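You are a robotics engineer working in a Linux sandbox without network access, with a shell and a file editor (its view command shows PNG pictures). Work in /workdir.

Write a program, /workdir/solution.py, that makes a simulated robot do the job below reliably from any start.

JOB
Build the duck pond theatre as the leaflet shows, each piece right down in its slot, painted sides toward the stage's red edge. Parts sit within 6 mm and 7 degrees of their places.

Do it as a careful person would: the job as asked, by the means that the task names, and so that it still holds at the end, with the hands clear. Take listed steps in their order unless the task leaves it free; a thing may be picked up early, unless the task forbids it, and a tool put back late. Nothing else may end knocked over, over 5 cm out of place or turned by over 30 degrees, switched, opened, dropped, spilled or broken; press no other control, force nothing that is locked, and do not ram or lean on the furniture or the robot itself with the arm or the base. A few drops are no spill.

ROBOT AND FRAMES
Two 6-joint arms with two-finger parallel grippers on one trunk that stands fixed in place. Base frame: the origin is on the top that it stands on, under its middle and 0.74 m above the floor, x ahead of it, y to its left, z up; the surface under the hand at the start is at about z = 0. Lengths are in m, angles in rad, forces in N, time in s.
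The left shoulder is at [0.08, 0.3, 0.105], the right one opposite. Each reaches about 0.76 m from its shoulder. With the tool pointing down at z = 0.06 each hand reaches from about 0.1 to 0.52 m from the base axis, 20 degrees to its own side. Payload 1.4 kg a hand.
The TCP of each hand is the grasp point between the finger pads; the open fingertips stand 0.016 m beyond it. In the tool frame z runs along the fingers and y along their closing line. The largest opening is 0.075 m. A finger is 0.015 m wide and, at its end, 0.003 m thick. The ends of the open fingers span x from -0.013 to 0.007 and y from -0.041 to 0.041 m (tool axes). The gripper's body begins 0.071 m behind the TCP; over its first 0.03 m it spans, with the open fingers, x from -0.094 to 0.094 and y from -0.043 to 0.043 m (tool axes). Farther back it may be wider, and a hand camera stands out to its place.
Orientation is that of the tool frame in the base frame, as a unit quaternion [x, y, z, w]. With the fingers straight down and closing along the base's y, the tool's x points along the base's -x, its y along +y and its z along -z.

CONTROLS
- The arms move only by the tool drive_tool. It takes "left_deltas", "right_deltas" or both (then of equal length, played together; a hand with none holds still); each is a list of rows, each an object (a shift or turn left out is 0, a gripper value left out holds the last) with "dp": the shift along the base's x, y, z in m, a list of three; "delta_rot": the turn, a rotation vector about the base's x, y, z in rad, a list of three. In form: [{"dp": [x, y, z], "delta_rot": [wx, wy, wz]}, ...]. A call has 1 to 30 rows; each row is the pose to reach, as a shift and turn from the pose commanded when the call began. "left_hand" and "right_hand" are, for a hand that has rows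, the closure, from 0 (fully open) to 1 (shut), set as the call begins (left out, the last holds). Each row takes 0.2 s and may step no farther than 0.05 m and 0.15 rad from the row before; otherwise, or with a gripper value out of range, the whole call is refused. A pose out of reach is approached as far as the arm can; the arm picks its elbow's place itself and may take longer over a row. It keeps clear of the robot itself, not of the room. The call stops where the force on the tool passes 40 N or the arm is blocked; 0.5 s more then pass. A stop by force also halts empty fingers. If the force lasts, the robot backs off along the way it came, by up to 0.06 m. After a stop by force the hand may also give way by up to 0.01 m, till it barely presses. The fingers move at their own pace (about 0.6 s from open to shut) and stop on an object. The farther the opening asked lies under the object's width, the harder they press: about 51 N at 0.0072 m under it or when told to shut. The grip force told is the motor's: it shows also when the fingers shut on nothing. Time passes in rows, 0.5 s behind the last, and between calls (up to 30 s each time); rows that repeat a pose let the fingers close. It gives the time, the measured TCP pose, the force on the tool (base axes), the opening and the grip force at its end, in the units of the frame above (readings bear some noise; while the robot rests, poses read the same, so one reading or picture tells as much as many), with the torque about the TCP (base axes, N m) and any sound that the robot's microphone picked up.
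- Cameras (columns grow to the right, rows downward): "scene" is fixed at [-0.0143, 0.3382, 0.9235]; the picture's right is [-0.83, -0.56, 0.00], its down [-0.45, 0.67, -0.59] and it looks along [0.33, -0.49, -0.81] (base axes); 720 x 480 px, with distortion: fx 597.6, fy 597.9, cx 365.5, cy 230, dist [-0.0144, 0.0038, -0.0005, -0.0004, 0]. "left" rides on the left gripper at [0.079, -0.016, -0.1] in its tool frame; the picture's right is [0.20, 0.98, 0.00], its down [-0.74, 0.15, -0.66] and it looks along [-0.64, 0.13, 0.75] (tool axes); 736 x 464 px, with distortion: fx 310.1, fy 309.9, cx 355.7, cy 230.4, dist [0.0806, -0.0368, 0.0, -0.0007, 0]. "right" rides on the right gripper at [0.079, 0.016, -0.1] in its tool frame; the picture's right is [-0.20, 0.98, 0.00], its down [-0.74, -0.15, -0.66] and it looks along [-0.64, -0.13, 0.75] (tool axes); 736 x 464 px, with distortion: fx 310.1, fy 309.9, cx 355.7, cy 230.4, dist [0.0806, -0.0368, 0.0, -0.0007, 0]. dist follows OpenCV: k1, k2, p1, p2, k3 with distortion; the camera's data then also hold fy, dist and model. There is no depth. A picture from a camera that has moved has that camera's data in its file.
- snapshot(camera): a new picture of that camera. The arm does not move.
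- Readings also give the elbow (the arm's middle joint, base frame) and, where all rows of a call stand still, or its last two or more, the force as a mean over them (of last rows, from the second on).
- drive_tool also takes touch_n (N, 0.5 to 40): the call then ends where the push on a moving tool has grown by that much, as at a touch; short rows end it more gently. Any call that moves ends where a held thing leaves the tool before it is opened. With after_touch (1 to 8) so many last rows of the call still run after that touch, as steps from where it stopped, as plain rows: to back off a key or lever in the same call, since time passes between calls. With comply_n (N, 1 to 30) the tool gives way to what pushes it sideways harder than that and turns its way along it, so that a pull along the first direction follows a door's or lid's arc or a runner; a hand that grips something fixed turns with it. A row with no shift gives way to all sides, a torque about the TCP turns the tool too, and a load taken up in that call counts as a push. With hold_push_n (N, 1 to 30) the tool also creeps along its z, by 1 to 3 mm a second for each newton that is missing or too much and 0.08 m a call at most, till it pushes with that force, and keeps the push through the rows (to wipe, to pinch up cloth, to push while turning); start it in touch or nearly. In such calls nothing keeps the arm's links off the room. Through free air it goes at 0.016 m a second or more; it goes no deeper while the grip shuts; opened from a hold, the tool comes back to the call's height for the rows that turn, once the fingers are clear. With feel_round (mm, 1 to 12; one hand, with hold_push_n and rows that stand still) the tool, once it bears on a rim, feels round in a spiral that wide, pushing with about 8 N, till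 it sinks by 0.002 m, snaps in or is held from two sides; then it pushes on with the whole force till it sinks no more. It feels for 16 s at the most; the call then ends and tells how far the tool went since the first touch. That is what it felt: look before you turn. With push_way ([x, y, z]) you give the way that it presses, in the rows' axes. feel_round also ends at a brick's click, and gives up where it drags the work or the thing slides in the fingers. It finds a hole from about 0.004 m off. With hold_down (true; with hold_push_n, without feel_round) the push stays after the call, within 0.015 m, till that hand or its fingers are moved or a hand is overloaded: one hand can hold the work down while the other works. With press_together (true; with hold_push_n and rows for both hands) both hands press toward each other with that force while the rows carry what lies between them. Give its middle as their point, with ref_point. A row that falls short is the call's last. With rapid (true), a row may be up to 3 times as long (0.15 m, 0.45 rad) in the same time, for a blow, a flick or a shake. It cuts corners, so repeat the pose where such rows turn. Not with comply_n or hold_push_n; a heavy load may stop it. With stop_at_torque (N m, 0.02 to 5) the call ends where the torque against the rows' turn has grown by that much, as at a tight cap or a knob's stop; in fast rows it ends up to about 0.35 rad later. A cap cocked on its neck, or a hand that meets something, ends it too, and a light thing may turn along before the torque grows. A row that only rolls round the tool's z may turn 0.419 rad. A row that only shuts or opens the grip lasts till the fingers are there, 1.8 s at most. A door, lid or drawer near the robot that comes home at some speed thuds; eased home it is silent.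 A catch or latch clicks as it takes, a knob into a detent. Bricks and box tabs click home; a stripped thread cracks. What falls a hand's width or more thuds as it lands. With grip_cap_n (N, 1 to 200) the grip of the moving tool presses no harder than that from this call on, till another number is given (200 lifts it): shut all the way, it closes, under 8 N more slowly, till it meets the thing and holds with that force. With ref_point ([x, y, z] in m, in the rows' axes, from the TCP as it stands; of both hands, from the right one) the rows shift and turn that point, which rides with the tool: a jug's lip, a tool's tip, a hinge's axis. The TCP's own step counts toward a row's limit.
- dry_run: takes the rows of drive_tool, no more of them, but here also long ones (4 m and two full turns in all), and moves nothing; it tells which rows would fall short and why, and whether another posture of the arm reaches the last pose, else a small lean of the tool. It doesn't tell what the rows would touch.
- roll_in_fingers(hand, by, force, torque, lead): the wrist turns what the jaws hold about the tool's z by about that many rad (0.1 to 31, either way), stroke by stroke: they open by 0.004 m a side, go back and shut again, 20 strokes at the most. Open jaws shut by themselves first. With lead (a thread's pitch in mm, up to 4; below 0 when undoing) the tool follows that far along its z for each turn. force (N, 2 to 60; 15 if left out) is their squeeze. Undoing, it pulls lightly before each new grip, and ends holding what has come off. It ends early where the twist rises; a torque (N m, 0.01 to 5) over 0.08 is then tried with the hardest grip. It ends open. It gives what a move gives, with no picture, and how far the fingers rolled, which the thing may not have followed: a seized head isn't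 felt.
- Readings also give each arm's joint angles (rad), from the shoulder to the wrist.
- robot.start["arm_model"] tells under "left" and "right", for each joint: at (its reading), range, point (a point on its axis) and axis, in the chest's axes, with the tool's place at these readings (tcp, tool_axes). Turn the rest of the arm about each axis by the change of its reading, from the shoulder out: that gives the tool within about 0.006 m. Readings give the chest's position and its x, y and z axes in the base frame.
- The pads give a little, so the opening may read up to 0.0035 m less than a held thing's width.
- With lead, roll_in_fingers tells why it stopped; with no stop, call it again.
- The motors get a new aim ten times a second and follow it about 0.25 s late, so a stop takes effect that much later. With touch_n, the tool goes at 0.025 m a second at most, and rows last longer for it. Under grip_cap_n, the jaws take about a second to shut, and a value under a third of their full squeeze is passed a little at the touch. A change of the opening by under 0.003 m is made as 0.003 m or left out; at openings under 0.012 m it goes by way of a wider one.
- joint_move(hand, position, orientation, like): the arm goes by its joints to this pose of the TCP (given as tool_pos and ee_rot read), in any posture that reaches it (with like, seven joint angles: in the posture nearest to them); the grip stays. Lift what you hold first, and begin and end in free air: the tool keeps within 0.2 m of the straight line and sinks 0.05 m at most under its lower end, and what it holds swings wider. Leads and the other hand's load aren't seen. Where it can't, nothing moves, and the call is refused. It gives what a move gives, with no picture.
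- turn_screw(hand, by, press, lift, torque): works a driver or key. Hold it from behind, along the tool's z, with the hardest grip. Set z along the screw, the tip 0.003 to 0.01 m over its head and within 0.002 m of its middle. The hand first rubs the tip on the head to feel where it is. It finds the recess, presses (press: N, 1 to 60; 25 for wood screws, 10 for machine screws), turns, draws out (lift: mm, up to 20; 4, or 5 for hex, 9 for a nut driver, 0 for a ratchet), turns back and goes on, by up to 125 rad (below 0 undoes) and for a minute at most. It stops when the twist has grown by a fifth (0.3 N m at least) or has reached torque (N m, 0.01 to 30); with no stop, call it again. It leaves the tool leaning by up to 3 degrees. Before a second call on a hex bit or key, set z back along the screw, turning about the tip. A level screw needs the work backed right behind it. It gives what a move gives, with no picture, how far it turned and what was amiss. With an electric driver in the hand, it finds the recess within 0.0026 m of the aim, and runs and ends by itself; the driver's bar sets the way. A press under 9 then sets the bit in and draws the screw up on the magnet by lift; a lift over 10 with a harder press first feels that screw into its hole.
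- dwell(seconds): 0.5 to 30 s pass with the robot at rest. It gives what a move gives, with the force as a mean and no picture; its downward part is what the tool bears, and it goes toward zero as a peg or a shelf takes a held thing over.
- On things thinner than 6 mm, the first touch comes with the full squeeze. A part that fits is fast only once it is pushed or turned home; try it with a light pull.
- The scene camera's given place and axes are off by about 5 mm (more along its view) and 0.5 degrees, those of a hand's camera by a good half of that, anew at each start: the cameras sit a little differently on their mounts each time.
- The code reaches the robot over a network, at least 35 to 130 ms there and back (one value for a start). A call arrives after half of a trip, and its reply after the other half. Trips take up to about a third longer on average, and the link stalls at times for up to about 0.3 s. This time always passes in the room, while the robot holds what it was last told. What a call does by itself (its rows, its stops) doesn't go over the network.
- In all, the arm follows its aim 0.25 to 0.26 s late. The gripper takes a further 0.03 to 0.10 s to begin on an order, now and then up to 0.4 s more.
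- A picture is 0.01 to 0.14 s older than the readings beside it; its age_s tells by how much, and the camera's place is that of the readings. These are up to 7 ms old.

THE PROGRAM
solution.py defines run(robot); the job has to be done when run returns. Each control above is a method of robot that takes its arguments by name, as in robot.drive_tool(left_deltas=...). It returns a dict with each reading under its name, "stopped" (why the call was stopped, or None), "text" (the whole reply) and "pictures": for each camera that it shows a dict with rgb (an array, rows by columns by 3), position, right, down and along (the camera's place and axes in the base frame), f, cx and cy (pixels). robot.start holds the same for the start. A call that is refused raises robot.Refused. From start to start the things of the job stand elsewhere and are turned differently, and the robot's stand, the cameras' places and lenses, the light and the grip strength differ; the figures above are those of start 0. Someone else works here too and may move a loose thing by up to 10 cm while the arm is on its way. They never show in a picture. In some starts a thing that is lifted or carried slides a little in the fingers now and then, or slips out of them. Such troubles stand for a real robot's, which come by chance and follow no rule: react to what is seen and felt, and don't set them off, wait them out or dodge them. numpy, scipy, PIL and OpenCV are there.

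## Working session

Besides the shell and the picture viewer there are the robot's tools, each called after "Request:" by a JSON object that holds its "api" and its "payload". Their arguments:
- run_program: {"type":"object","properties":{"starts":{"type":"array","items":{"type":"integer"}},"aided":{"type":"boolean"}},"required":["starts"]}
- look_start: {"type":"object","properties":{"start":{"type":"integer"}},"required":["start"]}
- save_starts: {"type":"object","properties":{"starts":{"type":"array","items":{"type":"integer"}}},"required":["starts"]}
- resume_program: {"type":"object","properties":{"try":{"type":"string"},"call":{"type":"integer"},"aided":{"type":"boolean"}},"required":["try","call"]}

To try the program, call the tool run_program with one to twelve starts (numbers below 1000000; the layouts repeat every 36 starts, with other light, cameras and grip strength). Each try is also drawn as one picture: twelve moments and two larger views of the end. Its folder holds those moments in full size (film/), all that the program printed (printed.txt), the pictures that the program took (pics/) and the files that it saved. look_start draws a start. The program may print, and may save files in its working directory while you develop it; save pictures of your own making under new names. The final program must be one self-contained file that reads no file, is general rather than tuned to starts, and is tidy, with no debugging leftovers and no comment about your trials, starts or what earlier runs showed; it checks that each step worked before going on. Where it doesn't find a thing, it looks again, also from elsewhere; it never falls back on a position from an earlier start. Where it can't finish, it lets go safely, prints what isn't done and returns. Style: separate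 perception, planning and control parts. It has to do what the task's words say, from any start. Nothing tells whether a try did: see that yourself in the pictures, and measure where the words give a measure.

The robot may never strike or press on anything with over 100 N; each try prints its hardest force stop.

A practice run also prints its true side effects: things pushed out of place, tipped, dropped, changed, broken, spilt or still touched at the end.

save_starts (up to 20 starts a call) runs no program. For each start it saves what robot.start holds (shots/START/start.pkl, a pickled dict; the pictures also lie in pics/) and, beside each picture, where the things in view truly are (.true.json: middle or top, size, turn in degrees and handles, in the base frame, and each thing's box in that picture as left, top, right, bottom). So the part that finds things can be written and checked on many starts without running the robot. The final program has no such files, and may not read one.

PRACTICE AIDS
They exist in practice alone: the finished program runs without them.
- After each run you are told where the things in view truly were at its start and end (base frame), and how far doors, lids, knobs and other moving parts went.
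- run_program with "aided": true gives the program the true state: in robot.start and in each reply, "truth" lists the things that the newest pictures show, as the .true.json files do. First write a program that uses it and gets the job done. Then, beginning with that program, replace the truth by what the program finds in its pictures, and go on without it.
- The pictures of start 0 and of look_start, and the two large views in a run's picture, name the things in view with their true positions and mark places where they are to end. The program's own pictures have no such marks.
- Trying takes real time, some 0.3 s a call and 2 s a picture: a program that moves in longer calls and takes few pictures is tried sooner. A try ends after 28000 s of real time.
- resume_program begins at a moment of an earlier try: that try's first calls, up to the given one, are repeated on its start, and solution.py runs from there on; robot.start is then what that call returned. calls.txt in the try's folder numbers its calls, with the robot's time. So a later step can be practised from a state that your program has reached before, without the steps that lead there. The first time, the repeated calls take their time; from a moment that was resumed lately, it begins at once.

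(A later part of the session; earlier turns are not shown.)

Request:
{"api": "run_program", "payload": {"starts": [990010,990001,990003,990005,990011,990014,990019,990023,990026,990028,990031,990033]}}

```text
start 990010: the program ran to its end; ended at 1702 s after 697 calls; force stops 0; side effects: none; picture: runs/035_start990010/film.png
truly, at the start (base frame, m): sky flat middle [0.509, 0.157, 0.088], turned -90.0 degrees; hill flat middle [0.509, -0.377, 0.056], turned -90.0 degrees; apple tree middle [0.439, 0.212, 0.073], turned -90.0 degrees; cherry tree middle [0.439, 0.102, 0.073], turned -90.0 degrees; long wave strip middle [0.439, -0.377, 0.032], turned -90.0 degrees; mother duck middle [0.369, 0.211, 0.046], turned -90.0 degrees; duckling middle [0.369, 0.096, 0.034], turned -90.0 degrees; duckling middle [0.369, -0.314, 0.034], turned -90.0 degrees; short wave strip middle [0.304, 0.157, 0.026], turned -90.0 degrees; reed clump middle [0.369, -0.45, 0.046], turned -90.0 degrees; card sun middle [0.246, 0.157, 0.059], turned -90.0 degrees; curtain pillar middle [0.304, -0.332, 0.087], turned -90.0 degrees; curtain pillar middle [0.304, -0.422, 0.087], turned -90.0 degrees; star arch middle [0.554, -0.284, 0.01], turned 90.0 degrees; theatre board middle [0.374, -0.11, 0.03], turned -90.0 degrees; theatre stage middle [0.326, -0.11, 0.019], turned -90.0 degrees
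truly, at the end (base frame, m): sky flat middle [0.409, -0.109, 0.093], turned -90.0 degrees; hill flat middle [0.381, -0.11, 0.061], turned -90.0 degrees; apple tree middle [0.353, -0.044, 0.078], turned -90.0 degrees; cherry tree middle [0.353, -0.176, 0.078], turned -90.0 degrees; long wave strip middle [0.325, -0.11, 0.037], turned -90.0 degrees; mother duck middle [0.297, -0.066, 0.051], turned -90.0 degrees; duckling middle [0.297, -0.125, 0.039], turned -90.0 degrees; duckling middle [0.297, -0.169, 0.039], turned -90.0 degrees; short wave strip middle [0.269, -0.11, 0.031], turned -90.0 degrees; reed clump middle [0.269, -0.034, 0.051], turned -90.0 degrees; reed clump middle [0.269, -0.186, 0.051], turned -90.0 degrees; card sun middle [0.409, -0.162, 0.161], turned -90.0 degrees; curtain pillar middle [0.243, -0.002, 0.092], turned -90.0 degrees; curtain pillar middle [0.243, -0.218, 0.092], turned -89.0 degrees; star arch middle [0.243, -0.111, 0.177], turned -90.0 degrees
A step failed: the arch is not where it was
The theatre is built.

start 990001: the program ran to its end; ended at 1355 s after 595 calls; force stops 0; side effects: none; picture: runs/035_start990001/film.png
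truly, at the start (base frame, m): sky flat middle [0.459, 0.107, 0.088], turned -90.0 degrees; hill flat middle [0.459, -0.427, 0.056], turned -90.0 degrees; apple tree middle [0.389, 0.162, 0.073], turned -90.0 degrees; cherry tree middle [0.389, 0.052, 0.073], turned -90.0 degrees; long wave strip middle [0.389, -0.427, 0.032], turned -90.0 degrees; mother duck middle [0.319, 0.161, 0.046], turned -90.0 degrees; duckling middle [0.319, 0.046, 0.034], turned -90.0 degrees; duckling middle [0.319, -0.364, 0.034], turned -90.0 degrees; short wave strip middle [0.254, 0.107, 0.026], turned -90.0 degrees; reed clump middle [0.319, -0.435, 0.046], turned -90.0 degrees; reed clump middle [0.319, -0.5, 0.046], turned -90.0 degrees; card sun middle [0.196, 0.107, 0.059], turned -90.0 degrees; curtain pillar middle [0.254, -0.382, 0.087], turned -90.0 degrees; curtain pillar middle [0.254, -0.472, 0.087], turned -90.0 degrees; star arch middle [0.439, -0.16, 0.029], turned -90.0 degrees
truly, at the end (base frame, m): sky flat middle [0.359, -0.161, 0.093], turned -90.0 degrees; hill flat middle [0.331, -0.16, 0.061], turned -90.0 degrees; apple tree middle [0.303, -0.095, 0.078], turned -90.0 degrees; cherry tree middle [0.303, -0.226, 0.078], turned -89.0 degrees; long wave strip middle [0.275, -0.16, 0.037], turned -90.0 degrees; mother duck middle [0.247, -0.116, 0.051], turned -90.0 degrees; duckling middle [0.247, -0.175, 0.039], turned -91.0 degrees; duckling middle [0.247, -0.219, 0.039], turned -90.0 degrees; short wave strip middle [0.219, -0.16, 0.031], turned -90.0 degrees; reed clump middle [0.219, -0.083, 0.051], turned -92.0 degrees; reed clump middle [0.219, -0.237, 0.051], turned -90.0 degrees; card sun middle [0.359, -0.213, 0.161], turned -90.0 degrees;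 curtain pillar middle [0.193, -0.052, 0.092], turned -90.0 degrees; curtain pillar middle [0.193, -0.268, 0.092], turned -90.0 degrees; star arch middle [0.193, -0.161, 0.177], turned -90.0 degrees
The theatre is built.

start 990003: the program ran to its end; ended at 1547 s after 653 calls; force stops 0; side effects: none; picture: runs/035_start990003/film.png
truly, at the start (base frame, m): sky flat middle [0.459, 0.107, 0.088], turned -90.0 degrees; hill flat middle [0.459, -0.427, 0.056], turned -90.0 degrees; apple tree middle [0.389, 0.162, 0.073], turned -90.0 degrees; long wave strip middle [0.389, -0.427, 0.032], turned -90.0 degrees; mother duck middle [0.319, 0.161, 0.046], turned -90.0 degrees; duckling middle [0.319, 0.046, 0.034], turned -90.0 degrees; duckling middle [0.319, -0.364, 0.034], turned -90.0 degrees; short wave strip middle [0.254, 0.107, 0.026], turned -90.0 degrees; reed clump middle [0.319, -0.435, 0.046], turned -90.0 degrees; reed clump middle [0.319, -0.5, 0.046], turned -90.0 degrees; card sun middle [0.196, 0.107, 0.059], turned -90.0 degrees; curtain pillar middle [0.254, -0.382, 0.087], turned -90.0 degrees; curtain pillar middle [0.254, -0.472, 0.087], turned -90.0 degrees; star arch middle [0.439, -0.16, 0.029], turned -90.0 degrees
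truly, at the end (base frame, m): sky flat middle [0.359, -0.16, 0.093], turned -90.0 degrees; hill flat middle [0.331, -0.16, 0.061], turned -90.0 degrees; apple tree middle [0.303, -0.094, 0.078], turned -90.0 degrees; cherry tree middle [0.303, -0.227, 0.078], turned -90.0 degrees; long wave strip middle [0.275, -0.16, 0.037], turned -90.0 degrees; mother duck middle [0.247, -0.116, 0.051], turned -90.0 degrees; duckling middle [0.247, -0.175, 0.039], turned -90.0 degrees; duckling middle [0.247, -0.219, 0.039], turned -90.0 degrees; short wave strip middle [0.219, -0.16, 0.031], turned -90.0 degrees; reed clump middle [0.219, -0.083, 0.051], turned -91.0 degrees; reed clump middle [0.219, -0.235, 0.051], turned -90.0 degrees; card sun middle [0.359, -0.212, 0.161], turned -90.0 degrees; curtain pillar middle [0.193, -0.052, 0.092], turned -90.0 degrees; curtain pillar middle [0.193, -0.269, 0.092], turned -90.0 degrees; star arch middle [0.193, -0.16, 0.177], turned -90.0 degrees; cam toy leaflet middle [0.604, 0.76, 0.253], turned -90.0 degrees
The theatre is built.

start 990005: the program ran to its end; ended at 1601 s after 645 calls; force stops 0; side effects: none; picture: runs/035_start990005/film.png
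truly, at the start (base frame, m): sky flat middle [0.459, 0.107, 0.088], turned -90.0 degrees; hill flat middle [0.459, -0.427, 0.056], turned -90.0 degrees; apple tree middle [0.389, 0.162, 0.073], turned -90.0 degrees; cherry tree middle [0.389, 0.052, 0.073], turned -90.0 degrees; long wave strip middle [0.389, -0.427, 0.032], turned -90.0 degrees; mother duck middle [0.319, 0.161, 0.046], turned -90.0 degrees; duckling middle [0.319, 0.046, 0.034], turned -90.0 degrees; duckling middle [0.319, -0.364, 0.034], turned -90.0 degrees; short wave strip middle [0.254, 0.107, 0.026], turned -90.0 degrees; reed clump middle [0.319, -0.435, 0.046], turned -90.0 degrees; reed clump middle [0.319, -0.5, 0.046], turned -90.0 degrees; card sun middle [0.196, 0.107, 0.059], turned -90.0 degrees; curtain pillar middle [0.254, -0.382, 0.087], turned -90.0 degrees; curtain pillar middle [0.254, -0.472, 0.087], turned -90.0 degrees; star arch middle [0.439, -0.16, 0.029], turned -90.0 degrees; theatre stage middle [0.277, -0.16, 0.019], turned -90.0 degrees
truly, at the end (base frame, m): sky flat middle [0.359, -0.161, 0.093], turned -90.0 degrees; hill flat middle [0.331, -0.16, 0.061], turned -90.0 degrees; apple tree middle [0.303, -0.094, 0.078], turned -90.0 degrees; cherry tree middle [0.303, -0.227, 0.078], turned -90.0 degrees; long wave strip middle [0.275, -0.16, 0.037], turned -90.0 degrees; mother duck middle [0.247, -0.116, 0.051], turned -90.0 degrees; duckling middle [0.247, -0.175, 0.039], turned -90.0 degrees; duckling middle [0.247, -0.219, 0.039], turned -90.0 degrees; short wave strip middle [0.219, -0.159, 0.031], turned -90.0 degrees; reed clump middle [0.219, -0.084, 0.051], turned -91.0 degrees; card sun middle [0.358, -0.212, 0.161], turned -90.0 degrees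; curtain pillar middle [0.193, -0.051, 0.092], turned -90.0 degrees; curtain pillar middle [0.193, -0.268, 0.092], turned -90.0 degrees; star arch middle [0.193, -0.16, 0.177], turned -90.0 degrees
The theatre is built.

start 990011: the program ran to its end; ended at 1451 s after 606 calls; force stops 0; side effects: none; picture: runs/035_start990011/film.png
truly, at the start (base frame, m): sky flat middle [0.509, 0.157, 0.088], turned -90.0 degrees; hill flat middle [0.509, -0.377, 0.056], turned -90.0 degrees; apple tree middle [0.439, 0.212, 0.073], turned -90.0 degrees; cherry tree middle [0.439, 0.102, 0.073], turned -90.0 degrees; long wave strip middle [0.439, -0.377, 0.032], turned -90.0 degrees; mother duck middle [0.369, 0.211, 0.046], turned -90.0 degrees; duckling middle [0.369, 0.096, 0.034], turned -90.0 degrees; duckling middle [0.369, -0.314, 0.034], turned -90.0 degrees; short wave strip middle [0.304, 0.157, 0.026], turned -90.0 degrees; reed clump middle [0.369, -0.385, 0.046], turned -90.0 degrees; reed clump middle [0.369, -0.45, 0.046], turned -90.0 degrees; card sun middle [0.246, 0.157, 0.059], turned -90.0 degrees; curtain pillar middle [0.304, -0.332, 0.087], turned -90.0 degrees; curtain pillar middle [0.304, -0.422, 0.087], turned -90.0 degrees; star arch middle [0.489, -0.11, 0.029], turned -90.0 degrees; theatre board middle [0.374, -0.11, 0.03], turned -90.0 degrees
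truly, at the end (base frame, m): sky flat middle [0.409, -0.11, 0.093], turned -90.0 degrees; hill flat middle [0.381, -0.111, 0.061], turned -90.0 degrees; apple tree middle [0.353, -0.043, 0.078], turned -91.0 degrees; cherry tree middle [0.353, -0.177, 0.078], turned -90.0 degrees; long wave strip middle [0.325, -0.111, 0.037], turned -90.0 degrees; mother duck middle [0.297, -0.066, 0.051], turned -89.0 degrees; duckling middle [0.297, -0.125, 0.039], turned -90.0 degrees; duckling middle [0.297, -0.169, 0.039], turned -90.0 degrees; short wave strip middle [0.269, -0.111, 0.031], turned -90.0 degrees; reed clump middle [0.269, -0.034, 0.051], turned -90.0 degrees; reed clump middle [0.269, -0.186, 0.051], turned -91.0 degrees; card sun middle [0.409, -0.162, 0.161], turned -91.0 degrees; curtain pillar middle [0.243, -0.002, 0.092], turned -90.0 degrees; curtain pillar middle [0.243, -0.219, 0.092], turned -89.0 degrees; star arch middle [0.243, -0.111, 0.177], turned -90.0 degrees
The theatre is built.

start 990014: the program ran to its end; ended at 1357 s after 593 calls; force stops 0; side effects: none; picture: runs/035_start990014/film.png
truly, at the start (base frame, m): sky flat middle [0.459, 0.107, 0.088], turned -90.0 degrees; hill flat middle [0.459, -0.427, 0.056], turned -90.0 degrees; apple tree middle [0.389, 0.162, 0.073], turned -90.0 degrees; cherry tree middle [0.389, 0.052, 0.073], turned -90.0 degrees; long wave strip middle [0.389, -0.427, 0.032], turned -90.0 degrees; mother duck middle [0.319, 0.161, 0.046], turned -90.0 degrees; duckling middle [0.319, 0.046, 0.034], turned -90.0 degrees; duckling middle [0.319, -0.364, 0.034], turned -90.0 degrees; short wave strip middle [0.254, 0.107, 0.026], turned -90.0 degrees; reed clump middle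 [0.319, -0.435, 0.046], turned -90.0 degrees; reed clump middle [0.319, -0.5, 0.046], turned -90.0 degrees; card sun middle [0.196, 0.107, 0.059], turned -90.0 degrees; curtain pillar middle [0.254, -0.382, 0.087], turned -90.0 degrees; curtain pillar middle [0.254, -0.472, 0.087], turned -90.0 degrees; star arch middle [0.439, -0.16, 0.029], turned -90.0 degrees
truly, at the end (base frame, m): sky flat middle [0.359, -0.161, 0.093], turned -90.0 degrees; hill flat middle [0.331, -0.16, 0.061], turned -90.0 degrees; apple tree middle [0.303, -0.094, 0.078], turned -90.0 degrees; cherry tree middle [0.303, -0.227, 0.078], turned -90.0 degrees; long wave strip middle [0.275, -0.159, 0.037], turned -90.0 degrees; mother duck middle [0.247, -0.116, 0.051], turned -90.0 degrees; duckling middle [0.247, -0.175, 0.039], turned -90.0 degrees; duckling middle [0.247, -0.219, 0.039], turned -90.0 degrees; short wave strip middle [0.219, -0.16, 0.031], turned -90.0 degrees; reed clump middle [0.219, -0.084, 0.051], turned -90.0 degrees; reed clump middle [0.219, -0.235, 0.051], turned -90.0 degrees; card sun middle [0.359, -0.213, 0.161], turned -90.0 degrees; curtain pillar middle [0.193, -0.052, 0.092], turned -90.0 degrees; curtain pillar middle [0.193, -0.268, 0.092], turned -90.0 degrees; star arch middle [0.193, -0.16, 0.177], turned -90.0 degrees
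The theatre is built.

start 990019: the program ran to its end; ended at 1442 s after 608 calls; force stops 0; side effects: none; picture: runs/035_start990019/film.png
truly, at the start (base frame, m): sky flat middle [0.459, 0.107, 0.088], turned -90.0 degrees; hill flat middle [0.459, -0.427, 0.056], turned -90.0 degrees; apple tree middle [0.389, 0.162, 0.073], turned -90.0 degrees; cherry tree middle [0.389, 0.052, 0.073], turned -90.0 degrees; long wave strip middle [0.389, -0.427, 0.032], turned -90.0 degrees; mother duck middle [0.319, 0.161, 0.046], turned -90.0 degrees; duckling middle [0.319, 0.046, 0.034], turned -90.0 degrees; duckling middle [0.319, -0.364, 0.034], turned -90.0 degrees; short wave strip middle [0.254, 0.107, 0.026], turned -90.0 degrees; reed clump middle [0.319, -0.435, 0.046], turned -90.0 degrees; reed clump middle [0.319, -0.5, 0.046], turned -90.0 degrees; card sun middle [0.196, 0.107, 0.059], turned -90.0 degrees; curtain pillar middle [0.254, -0.382, 0.087], turned -90.0 degrees; curtain pillar middle [0.254, -0.472, 0.087], turned -90.0 degrees; star arch middle [0.439, -0.16, 0.029], turned -90.0 degrees
truly, at the end (base frame, m): sky flat middle [0.359, -0.161, 0.093], turned -90.0 degrees; hill flat middle [0.331, -0.16, 0.061], turned -90.0 degrees; apple tree middle [0.306, -0.095, 0.078], turned -90.0 degrees; cherry tree middle [0.303, -0.227, 0.078], turned -89.0 degrees; long wave strip middle [0.275, -0.16, 0.037], turned -90.0 degrees; mother duck middle [0.247, -0.116, 0.051], turned -90.0 degrees; duckling middle [0.247, -0.175, 0.039], turned -90.0 degrees; duckling middle [0.247, -0.219, 0.039], turned -91.0 degrees; short wave strip middle [0.219, -0.161, 0.031], turned -90.0 degrees; reed clump middle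 [0.219, -0.085, 0.051], turned -90.0 degrees; reed clump middle [0.219, -0.237, 0.051], turned -90.0 degrees; card sun middle [0.359, -0.212, 0.161], turned -91.0 degrees; curtain pillar middle [0.193, -0.052, 0.092], turned -90.0 degrees; curtain pillar middle [0.193, -0.268, 0.092], turned -89.0 degrees; star arch middle [0.193, -0.161, 0.177], turned -90.0 degrees
The theatre is built.

start 990023: the program ran to its end; ended at 1699 s after 687 calls; force stops 0; side effects: none; picture: runs/035_start990023/film.png
truly, at the start (base frame, m): sky flat middle [0.509, 0.107, 0.088], turned -90.0 degrees; hill flat middle [0.509, -0.427, 0.056], turned -90.0 degrees; apple tree middle [0.439, 0.162, 0.073], turned -90.0 degrees; cherry tree middle [0.439, 0.052, 0.073], turned -90.0 degrees; long wave strip middle [0.439, -0.427, 0.032], turned -90.0 degrees; mother duck middle [0.369, 0.161, 0.046], turned -90.0 degrees; duckling middle [0.369, 0.046, 0.034], turned -90.0 degrees; duckling middle [0.369, -0.364, 0.034], turned -90.0 degrees; short wave strip middle [0.304, 0.107, 0.026], turned -90.0 degrees; reed clump middle [0.369, -0.435, 0.046], turned -90.0 degrees; reed clump middle [0.369, -0.5, 0.046], turned -90.0 degrees; card sun middle [0.246, 0.107, 0.059], turned -90.0 degrees; curtain pillar middle [0.304, -0.382, 0.087], turned -90.0 degrees; curtain pillar middle [0.304, -0.472, 0.087], turned -90.0 degrees; star arch middle [0.489, -0.16, 0.029], turned -90.0 degrees; theatre stage middle [0.327, -0.16, 0.019], turned -90.0 degrees
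truly, at the end (base frame, m): sky flat middle [0.409, -0.161, 0.093], turned -90.0 degrees; hill flat middle [0.381, -0.16, 0.061], turned -90.0 degrees; apple tree middle [0.353, -0.094, 0.078], turned -90.0 degrees; cherry tree middle [0.353, -0.226, 0.078], turned -90.0 degrees; long wave strip middle [0.325, -0.16, 0.037], turned -90.0 degrees; mother duck middle [0.297, -0.116, 0.051], turned -90.0 degrees; duckling middle [0.297, -0.175, 0.039], turned -90.0 degrees; duckling middle [0.298, -0.219, 0.039], turned -90.0 degrees; short wave strip middle [0.269, -0.16, 0.031], turned -90.0 degrees; reed clump middle [0.269, -0.083, 0.051], turned -91.0 degrees; reed clump middle [0.269, -0.236, 0.051], turned -90.0 degrees; card sun middle [0.408, -0.212, 0.161], turned -90.0 degrees; curtain pillar middle [0.243, -0.052, 0.092], turned -90.0 degrees; curtain pillar middle [0.243, -0.268, 0.092], turned -90.0 degrees; star arch middle [0.243, -0.16, 0.177], turned -90.0 degrees
A step failed: the hill is not where it was
A step failed: the hill is not where it was
A step failed: no way to grasp the short wave
A step failed: no way to grasp the short wave
A step failed: no way to grasp the short wave
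The theatre is built.

start 990026: the program ran to its end; ended at 1318 s after 574 calls; force stops 0; side effects: none; picture: runs/035_start990026/film.png
truly, at the start (base frame, m): sky flat middle [0.459, 0.207, 0.088], turned -90.0 degrees; hill flat middle [0.459, -0.327, 0.056], turned -90.0 degrees; apple tree middle [0.389, 0.262, 0.073], turned -90.0 degrees; cherry tree middle [0.389, 0.152, 0.073], turned -90.0 degrees; long wave strip middle [0.389, -0.327, 0.032], turned -90.0 degrees; mother duck middle [0.319, 0.261, 0.046], turned -90.0 degrees; duckling middle [0.319, 0.146, 0.034], turned -90.0 degrees; duckling middle [0.319, -0.264, 0.034], turned -90.0 degrees; short wave strip middle [0.254, 0.207, 0.026], turned -90.0 degrees; reed clump middle [0.319, -0.335, 0.046], turned -90.0 degrees; reed clump middle [0.319, -0.4, 0.046], turned -90.0 degrees; card sun middle [0.196, 0.207, 0.059], turned -90.0 degrees; curtain pillar middle [0.254, -0.281, 0.087], turned -90.0 degrees; curtain pillar middle [0.254, -0.372, 0.087], turned -90.0 degrees; star arch middle [0.439, -0.06, 0.029], turned -90.0 degrees; theatre board middle [0.324, -0.06, 0.03], turned -90.0 degrees
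truly, at the end (base frame, m): sky flat middle [0.359, -0.061, 0.093], turned -90.0 degrees; hill flat middle [0.331, -0.06, 0.061], turned -90.0 degrees; apple tree middle [0.303, 0.006, 0.078], turned -90.0 degrees; cherry tree middle [0.303, -0.126, 0.078], turned -90.0 degrees; long wave strip middle [0.275, -0.06, 0.037], turned -90.0 degrees; mother duck middle [0.247, -0.017, 0.051], turned -90.0 degrees; duckling middle [0.247, -0.075, 0.039], turned -90.0 degrees; duckling middle [0.247, -0.119, 0.039], turned -90.0 degrees; short wave strip middle [0.219, -0.06, 0.031], turned -90.0 degrees; reed clump middle [0.219, 0.017, 0.051], turned -92.0 degrees; reed clump middle [0.219, -0.137, 0.051], turned -90.0 degrees; card sun middle [0.359, -0.112, 0.161], turned -90.0 degrees; curtain pillar middle [0.193, 0.048, 0.092], turned -90.0 degrees; curtain pillar middle [0.193, -0.169, 0.092], turned -89.0 degrees; star arch middle [0.193, -0.061, 0.177], turned -90.0 degrees
The theatre is built.

start 990028: the program ran to its end; ended at 1084 s after 347 calls; force stops 0; side effects: none; picture: runs/035_start990028/film.png
truly, at the start (base frame, m): sky flat middle [0.459, 0.057, 0.088], turned -90.0 degrees; hill flat middle [0.459, -0.477, 0.056], turned -90.0 degrees; apple tree middle [0.389, 0.112, 0.073], turned -90.0 degrees; cherry tree middle [0.389, 0.002, 0.073], turned -90.0 degrees; long wave strip middle [0.389, -0.477, 0.032], turned -90.0 degrees; mother duck middle [0.319, 0.111, 0.046], turned -90.0 degrees; duckling middle [0.319, -0.004, 0.034], turned -90.0 degrees; duckling middle [0.319, -0.414, 0.034], turned -90.0 degrees; short wave strip middle [0.254, 0.057, 0.026], turned -90.0 degrees; reed clump middle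 [0.319, -0.485, 0.046], turned -90.0 degrees; card sun middle [0.196, 0.057, 0.059], turned -90.0 degrees; curtain pillar middle [0.254, -0.432, 0.087], turned -90.0 degrees; curtain pillar middle [0.254, -0.522, 0.087], turned -90.0 degrees; star arch middle [0.439, -0.21, 0.029], turned -90.0 degrees; theatre stage middle [0.277, -0.21, 0.019], turned -90.0 degrees
truly, at the end (base frame, m): sky flat middle [0.355, -0.211, 0.093], turned -90.0 degrees; hill flat middle [0.459, -0.477, 0.056], turned -90.0 degrees; cherry tree middle [0.389, 0.002, 0.073], turned -90.0 degrees; long wave strip middle [0.389, -0.477, 0.032], turned -90.0 degrees; duckling middle [0.319, -0.414, 0.034], turned -90.0 degrees; reed clump middle [0.319, -0.485, 0.046], turned -90.0 degrees; card sun middle [0.351, -0.263, 0.161], turned -90.0 degrees; curtain pillar middle [0.254, -0.432, 0.087], turned -90.0 degrees; curtain pillar middle [0.254, -0.522, 0.087], turned -90.0 degrees; star arch middle [0.439, -0.21, 0.029], turned -90.0 degrees; theatre stage middle [0.277, -0.21, 0.019], turned -90.0 degrees
A step failed: no way to grasp the sun
A step failed: no way to grasp the sun
A step failed: no way to grasp the sun
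A step failed: no way to grasp the sun
A step failed: no way to grasp the sun
A step failed: no way to grasp the sun
A step failed: no way to grasp the sun
A step failed: no way to grasp the sun
A step failed: no way to grasp the sun
A step failed: no way to grasp the sun
A step failed: no way to grasp the sun
A step failed: no way to grasp the sun
A step failed: no way to grasp the sun
A step failed: no way to grasp the sun
A step failed: no way to grasp the sun
A step failed: no way to grasp the sun
A step failed: no way to grasp the sun
A step failed: no way to grasp the sun
A step failed: no way to grasp the sun
Not done: sun, hill, apple tree, cherry tree, long wave, mother duck, first duckling, second duckling, left reed, right reed, short wave, left pillar, right pillar, arch

start 990031: the program ran to its end; ended at 1321 s after 585 calls; force stops 0; side effects: none; picture: runs/035_start990031/film.png
truly, at the start (base frame, m): sky flat middle [0.509, 0.157, 0.088], turned -90.0 degrees; hill flat middle [0.509, -0.377, 0.056], turned -90.0 degrees; apple tree middle [0.439, 0.212, 0.073], turned -90.0 degrees; cherry tree middle [0.439, 0.102, 0.073], turned -90.0 degrees; long wave strip middle [0.439, -0.377, 0.032], turned -90.0 degrees; mother duck middle [0.369, 0.211, 0.046], turned -90.0 degrees; duckling middle [0.369, 0.096, 0.034], turned -90.0 degrees; duckling middle [0.369, -0.314, 0.034], turned -90.0 degrees; short wave strip middle [0.304, 0.157, 0.026], turned -90.0 degrees; reed clump middle [0.369, -0.385, 0.046], turned -90.0 degrees; reed clump middle [0.369, -0.45, 0.046], turned -90.0 degrees; card sun middle [0.246, 0.157, 0.059], turned -90.0 degrees; curtain pillar middle [0.304, -0.332, 0.087], turned -90.0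 degrees; curtain pillar middle [0.304, -0.422, 0.087], turned -90.0 degrees; star arch middle [0.489, -0.11, 0.029], turned -90.0 degrees; theatre board middle [0.374, -0.11, 0.03], turned -90.0 degrees
truly, at the end (base frame, m): sky flat middle [0.409, -0.11, 0.093], turned -90.0 degrees; hill flat middle [0.381, -0.109, 0.061], turned -90.0 degrees; apple tree middle [0.353, -0.044, 0.078], turned -90.0 degrees; cherry tree middle [0.353, -0.176, 0.078], turned -90.0 degrees; long wave strip middle [0.325, -0.11, 0.037], turned -90.0 degrees; mother duck middle [0.297, -0.066, 0.051], turned -90.0 degrees; duckling middle [0.297, -0.125, 0.039], turned -90.0 degrees; duckling middle [0.297, -0.169, 0.039], turned -90.0 degrees; short wave strip middle [0.269, -0.111, 0.031], turned -90.0 degrees; reed clump middle [0.269, -0.034, 0.051], turned -90.0 degrees; reed clump middle [0.269, -0.186, 0.051], turned -90.0 degrees; card sun middle [0.409, -0.161, 0.161], turned -90.0 degrees; curtain pillar middle [0.243, -0.002, 0.092], turned -90.0 degrees; curtain pillar middle [0.243, -0.218, 0.092], turned -90.0 degrees; star arch middle [0.243, -0.111, 0.177], turned -90.0 degrees
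The theatre is built.

start 990033: the program ran to its end; ended at 1443 s after 627 calls; force stops 0; side effects: none; picture: runs/035_start990033/film.png
truly, at the start (base frame, m): sky flat middle [0.459, 0.107, 0.088], turned -90.0 degrees; hill flat middle [0.459, -0.427, 0.056], turned -90.0 degrees; apple tree middle [0.389, 0.162, 0.073], turned -90.0 degrees; cherry tree middle [0.389, 0.052, 0.073], turned -90.0 degrees; long wave strip middle [0.389, -0.427, 0.032], turned -90.0 degrees; mother duck middle [0.319, 0.161, 0.046], turned -90.0 degrees; duckling middle [0.319, 0.046, 0.034], turned -90.0 degrees; duckling middle [0.319, -0.364, 0.034], turned -90.0 degrees; short wave strip middle [0.254, 0.107, 0.026], turned -90.0 degrees; reed clump middle [0.319, -0.435, 0.046], turned -90.0 degrees; reed clump middle [0.319, -0.5, 0.046], turned -90.0 degrees; card sun middle [0.196, 0.107, 0.059], turned -90.0 degrees; curtain pillar middle [0.254, -0.382, 0.087], turned -90.0 degrees; curtain pillar middle [0.254, -0.472, 0.087], turned -90.0 degrees; star arch middle [0.439, -0.16, 0.029], turned -90.0 degrees
truly, at the end (base frame, m): sky flat middle [0.359, -0.16, 0.093], turned -90.0 degrees; hill flat middle [0.331, -0.161, 0.061], turned -90.0 degrees; apple tree middle [0.303, -0.094, 0.078], turned -90.0 degrees; cherry tree middle [0.303, -0.226, 0.078], turned -90.0 degrees; long wave strip middle [0.275, -0.16, 0.037], turned -90.0 degrees; mother duck middle [0.247, -0.117, 0.051], turned -89.0 degrees; duckling middle [0.247, -0.175, 0.039], turned -90.0 degrees; duckling middle [0.247, -0.219, 0.039], turned -90.0 degrees; short wave strip middle [0.219, -0.16, 0.031], turned -90.0 degrees; reed clump middle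 [0.219, -0.084, 0.051], turned -91.0 degrees; reed clump middle [0.219, -0.236, 0.051], turned -90.0 degrees; card sun middle [0.358, -0.212, 0.161], turned -90.0 degrees; curtain pillar middle [0.193, -0.051, 0.092], turned -90.0 degrees; curtain pillar middle [0.193, -0.268, 0.092], turned -90.0 degrees; star arch middle [0.193, -0.16, 0.177], turned -90.0 degrees
The theatre is built.
```

```bash
cd /workdir; cmp solution.py dev/final_035.py && echo same; ls runs/035_start990028 | head; ls runs/035_start990028/pics | wc -l; cat runs/035_start990028/printed.txt | head -50; wc -l src/*.py
```

```text
same
calls.txt
film
film.png
pics
printed.txt
solution.py
258
A step failed: no way to grasp the sun
A step failed: no way to grasp the sun
A step failed: no way to grasp the sun
A step failed: no way to grasp the sun
A step failed: no way to grasp the sun
A step failed: no way to grasp the sun
A step failed: no way to grasp the sun
A step failed: no way to grasp the sun
A step failed: no way to grasp the sun
A step failed: no way to grasp the sun
A step failed: no way to grasp the sun
A step failed: no way to grasp the sun
A step failed: no way to grasp the sun
A step failed: no way to grasp the sun
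A step failed: no way to grasp the sun
A step failed: no way to grasp the sun
A step failed: no way to grasp the sun
A step failed: no way to grasp the sun
A step failed: no way to grasp the sun
Not done: sun, hill, apple tree, cherry tree, long wave, mother duck, first duckling, second duckling, left reed, right reed, short wave, left pillar, right pillar, arch
    21 src/p0_head.py
   267 src/p1_geometry.py
   184 src/p2_kit.py
   135 src/p3_robot.py
   290 src/p4_edges.py
   184 src/p4b_finder.py
   154 src/p5_belief.py
   383 src/p6_eyes.py
   537 src/p7_plan.py
   166 src/p8_control.py
   573 src/p9_job.py
  2894 total
```

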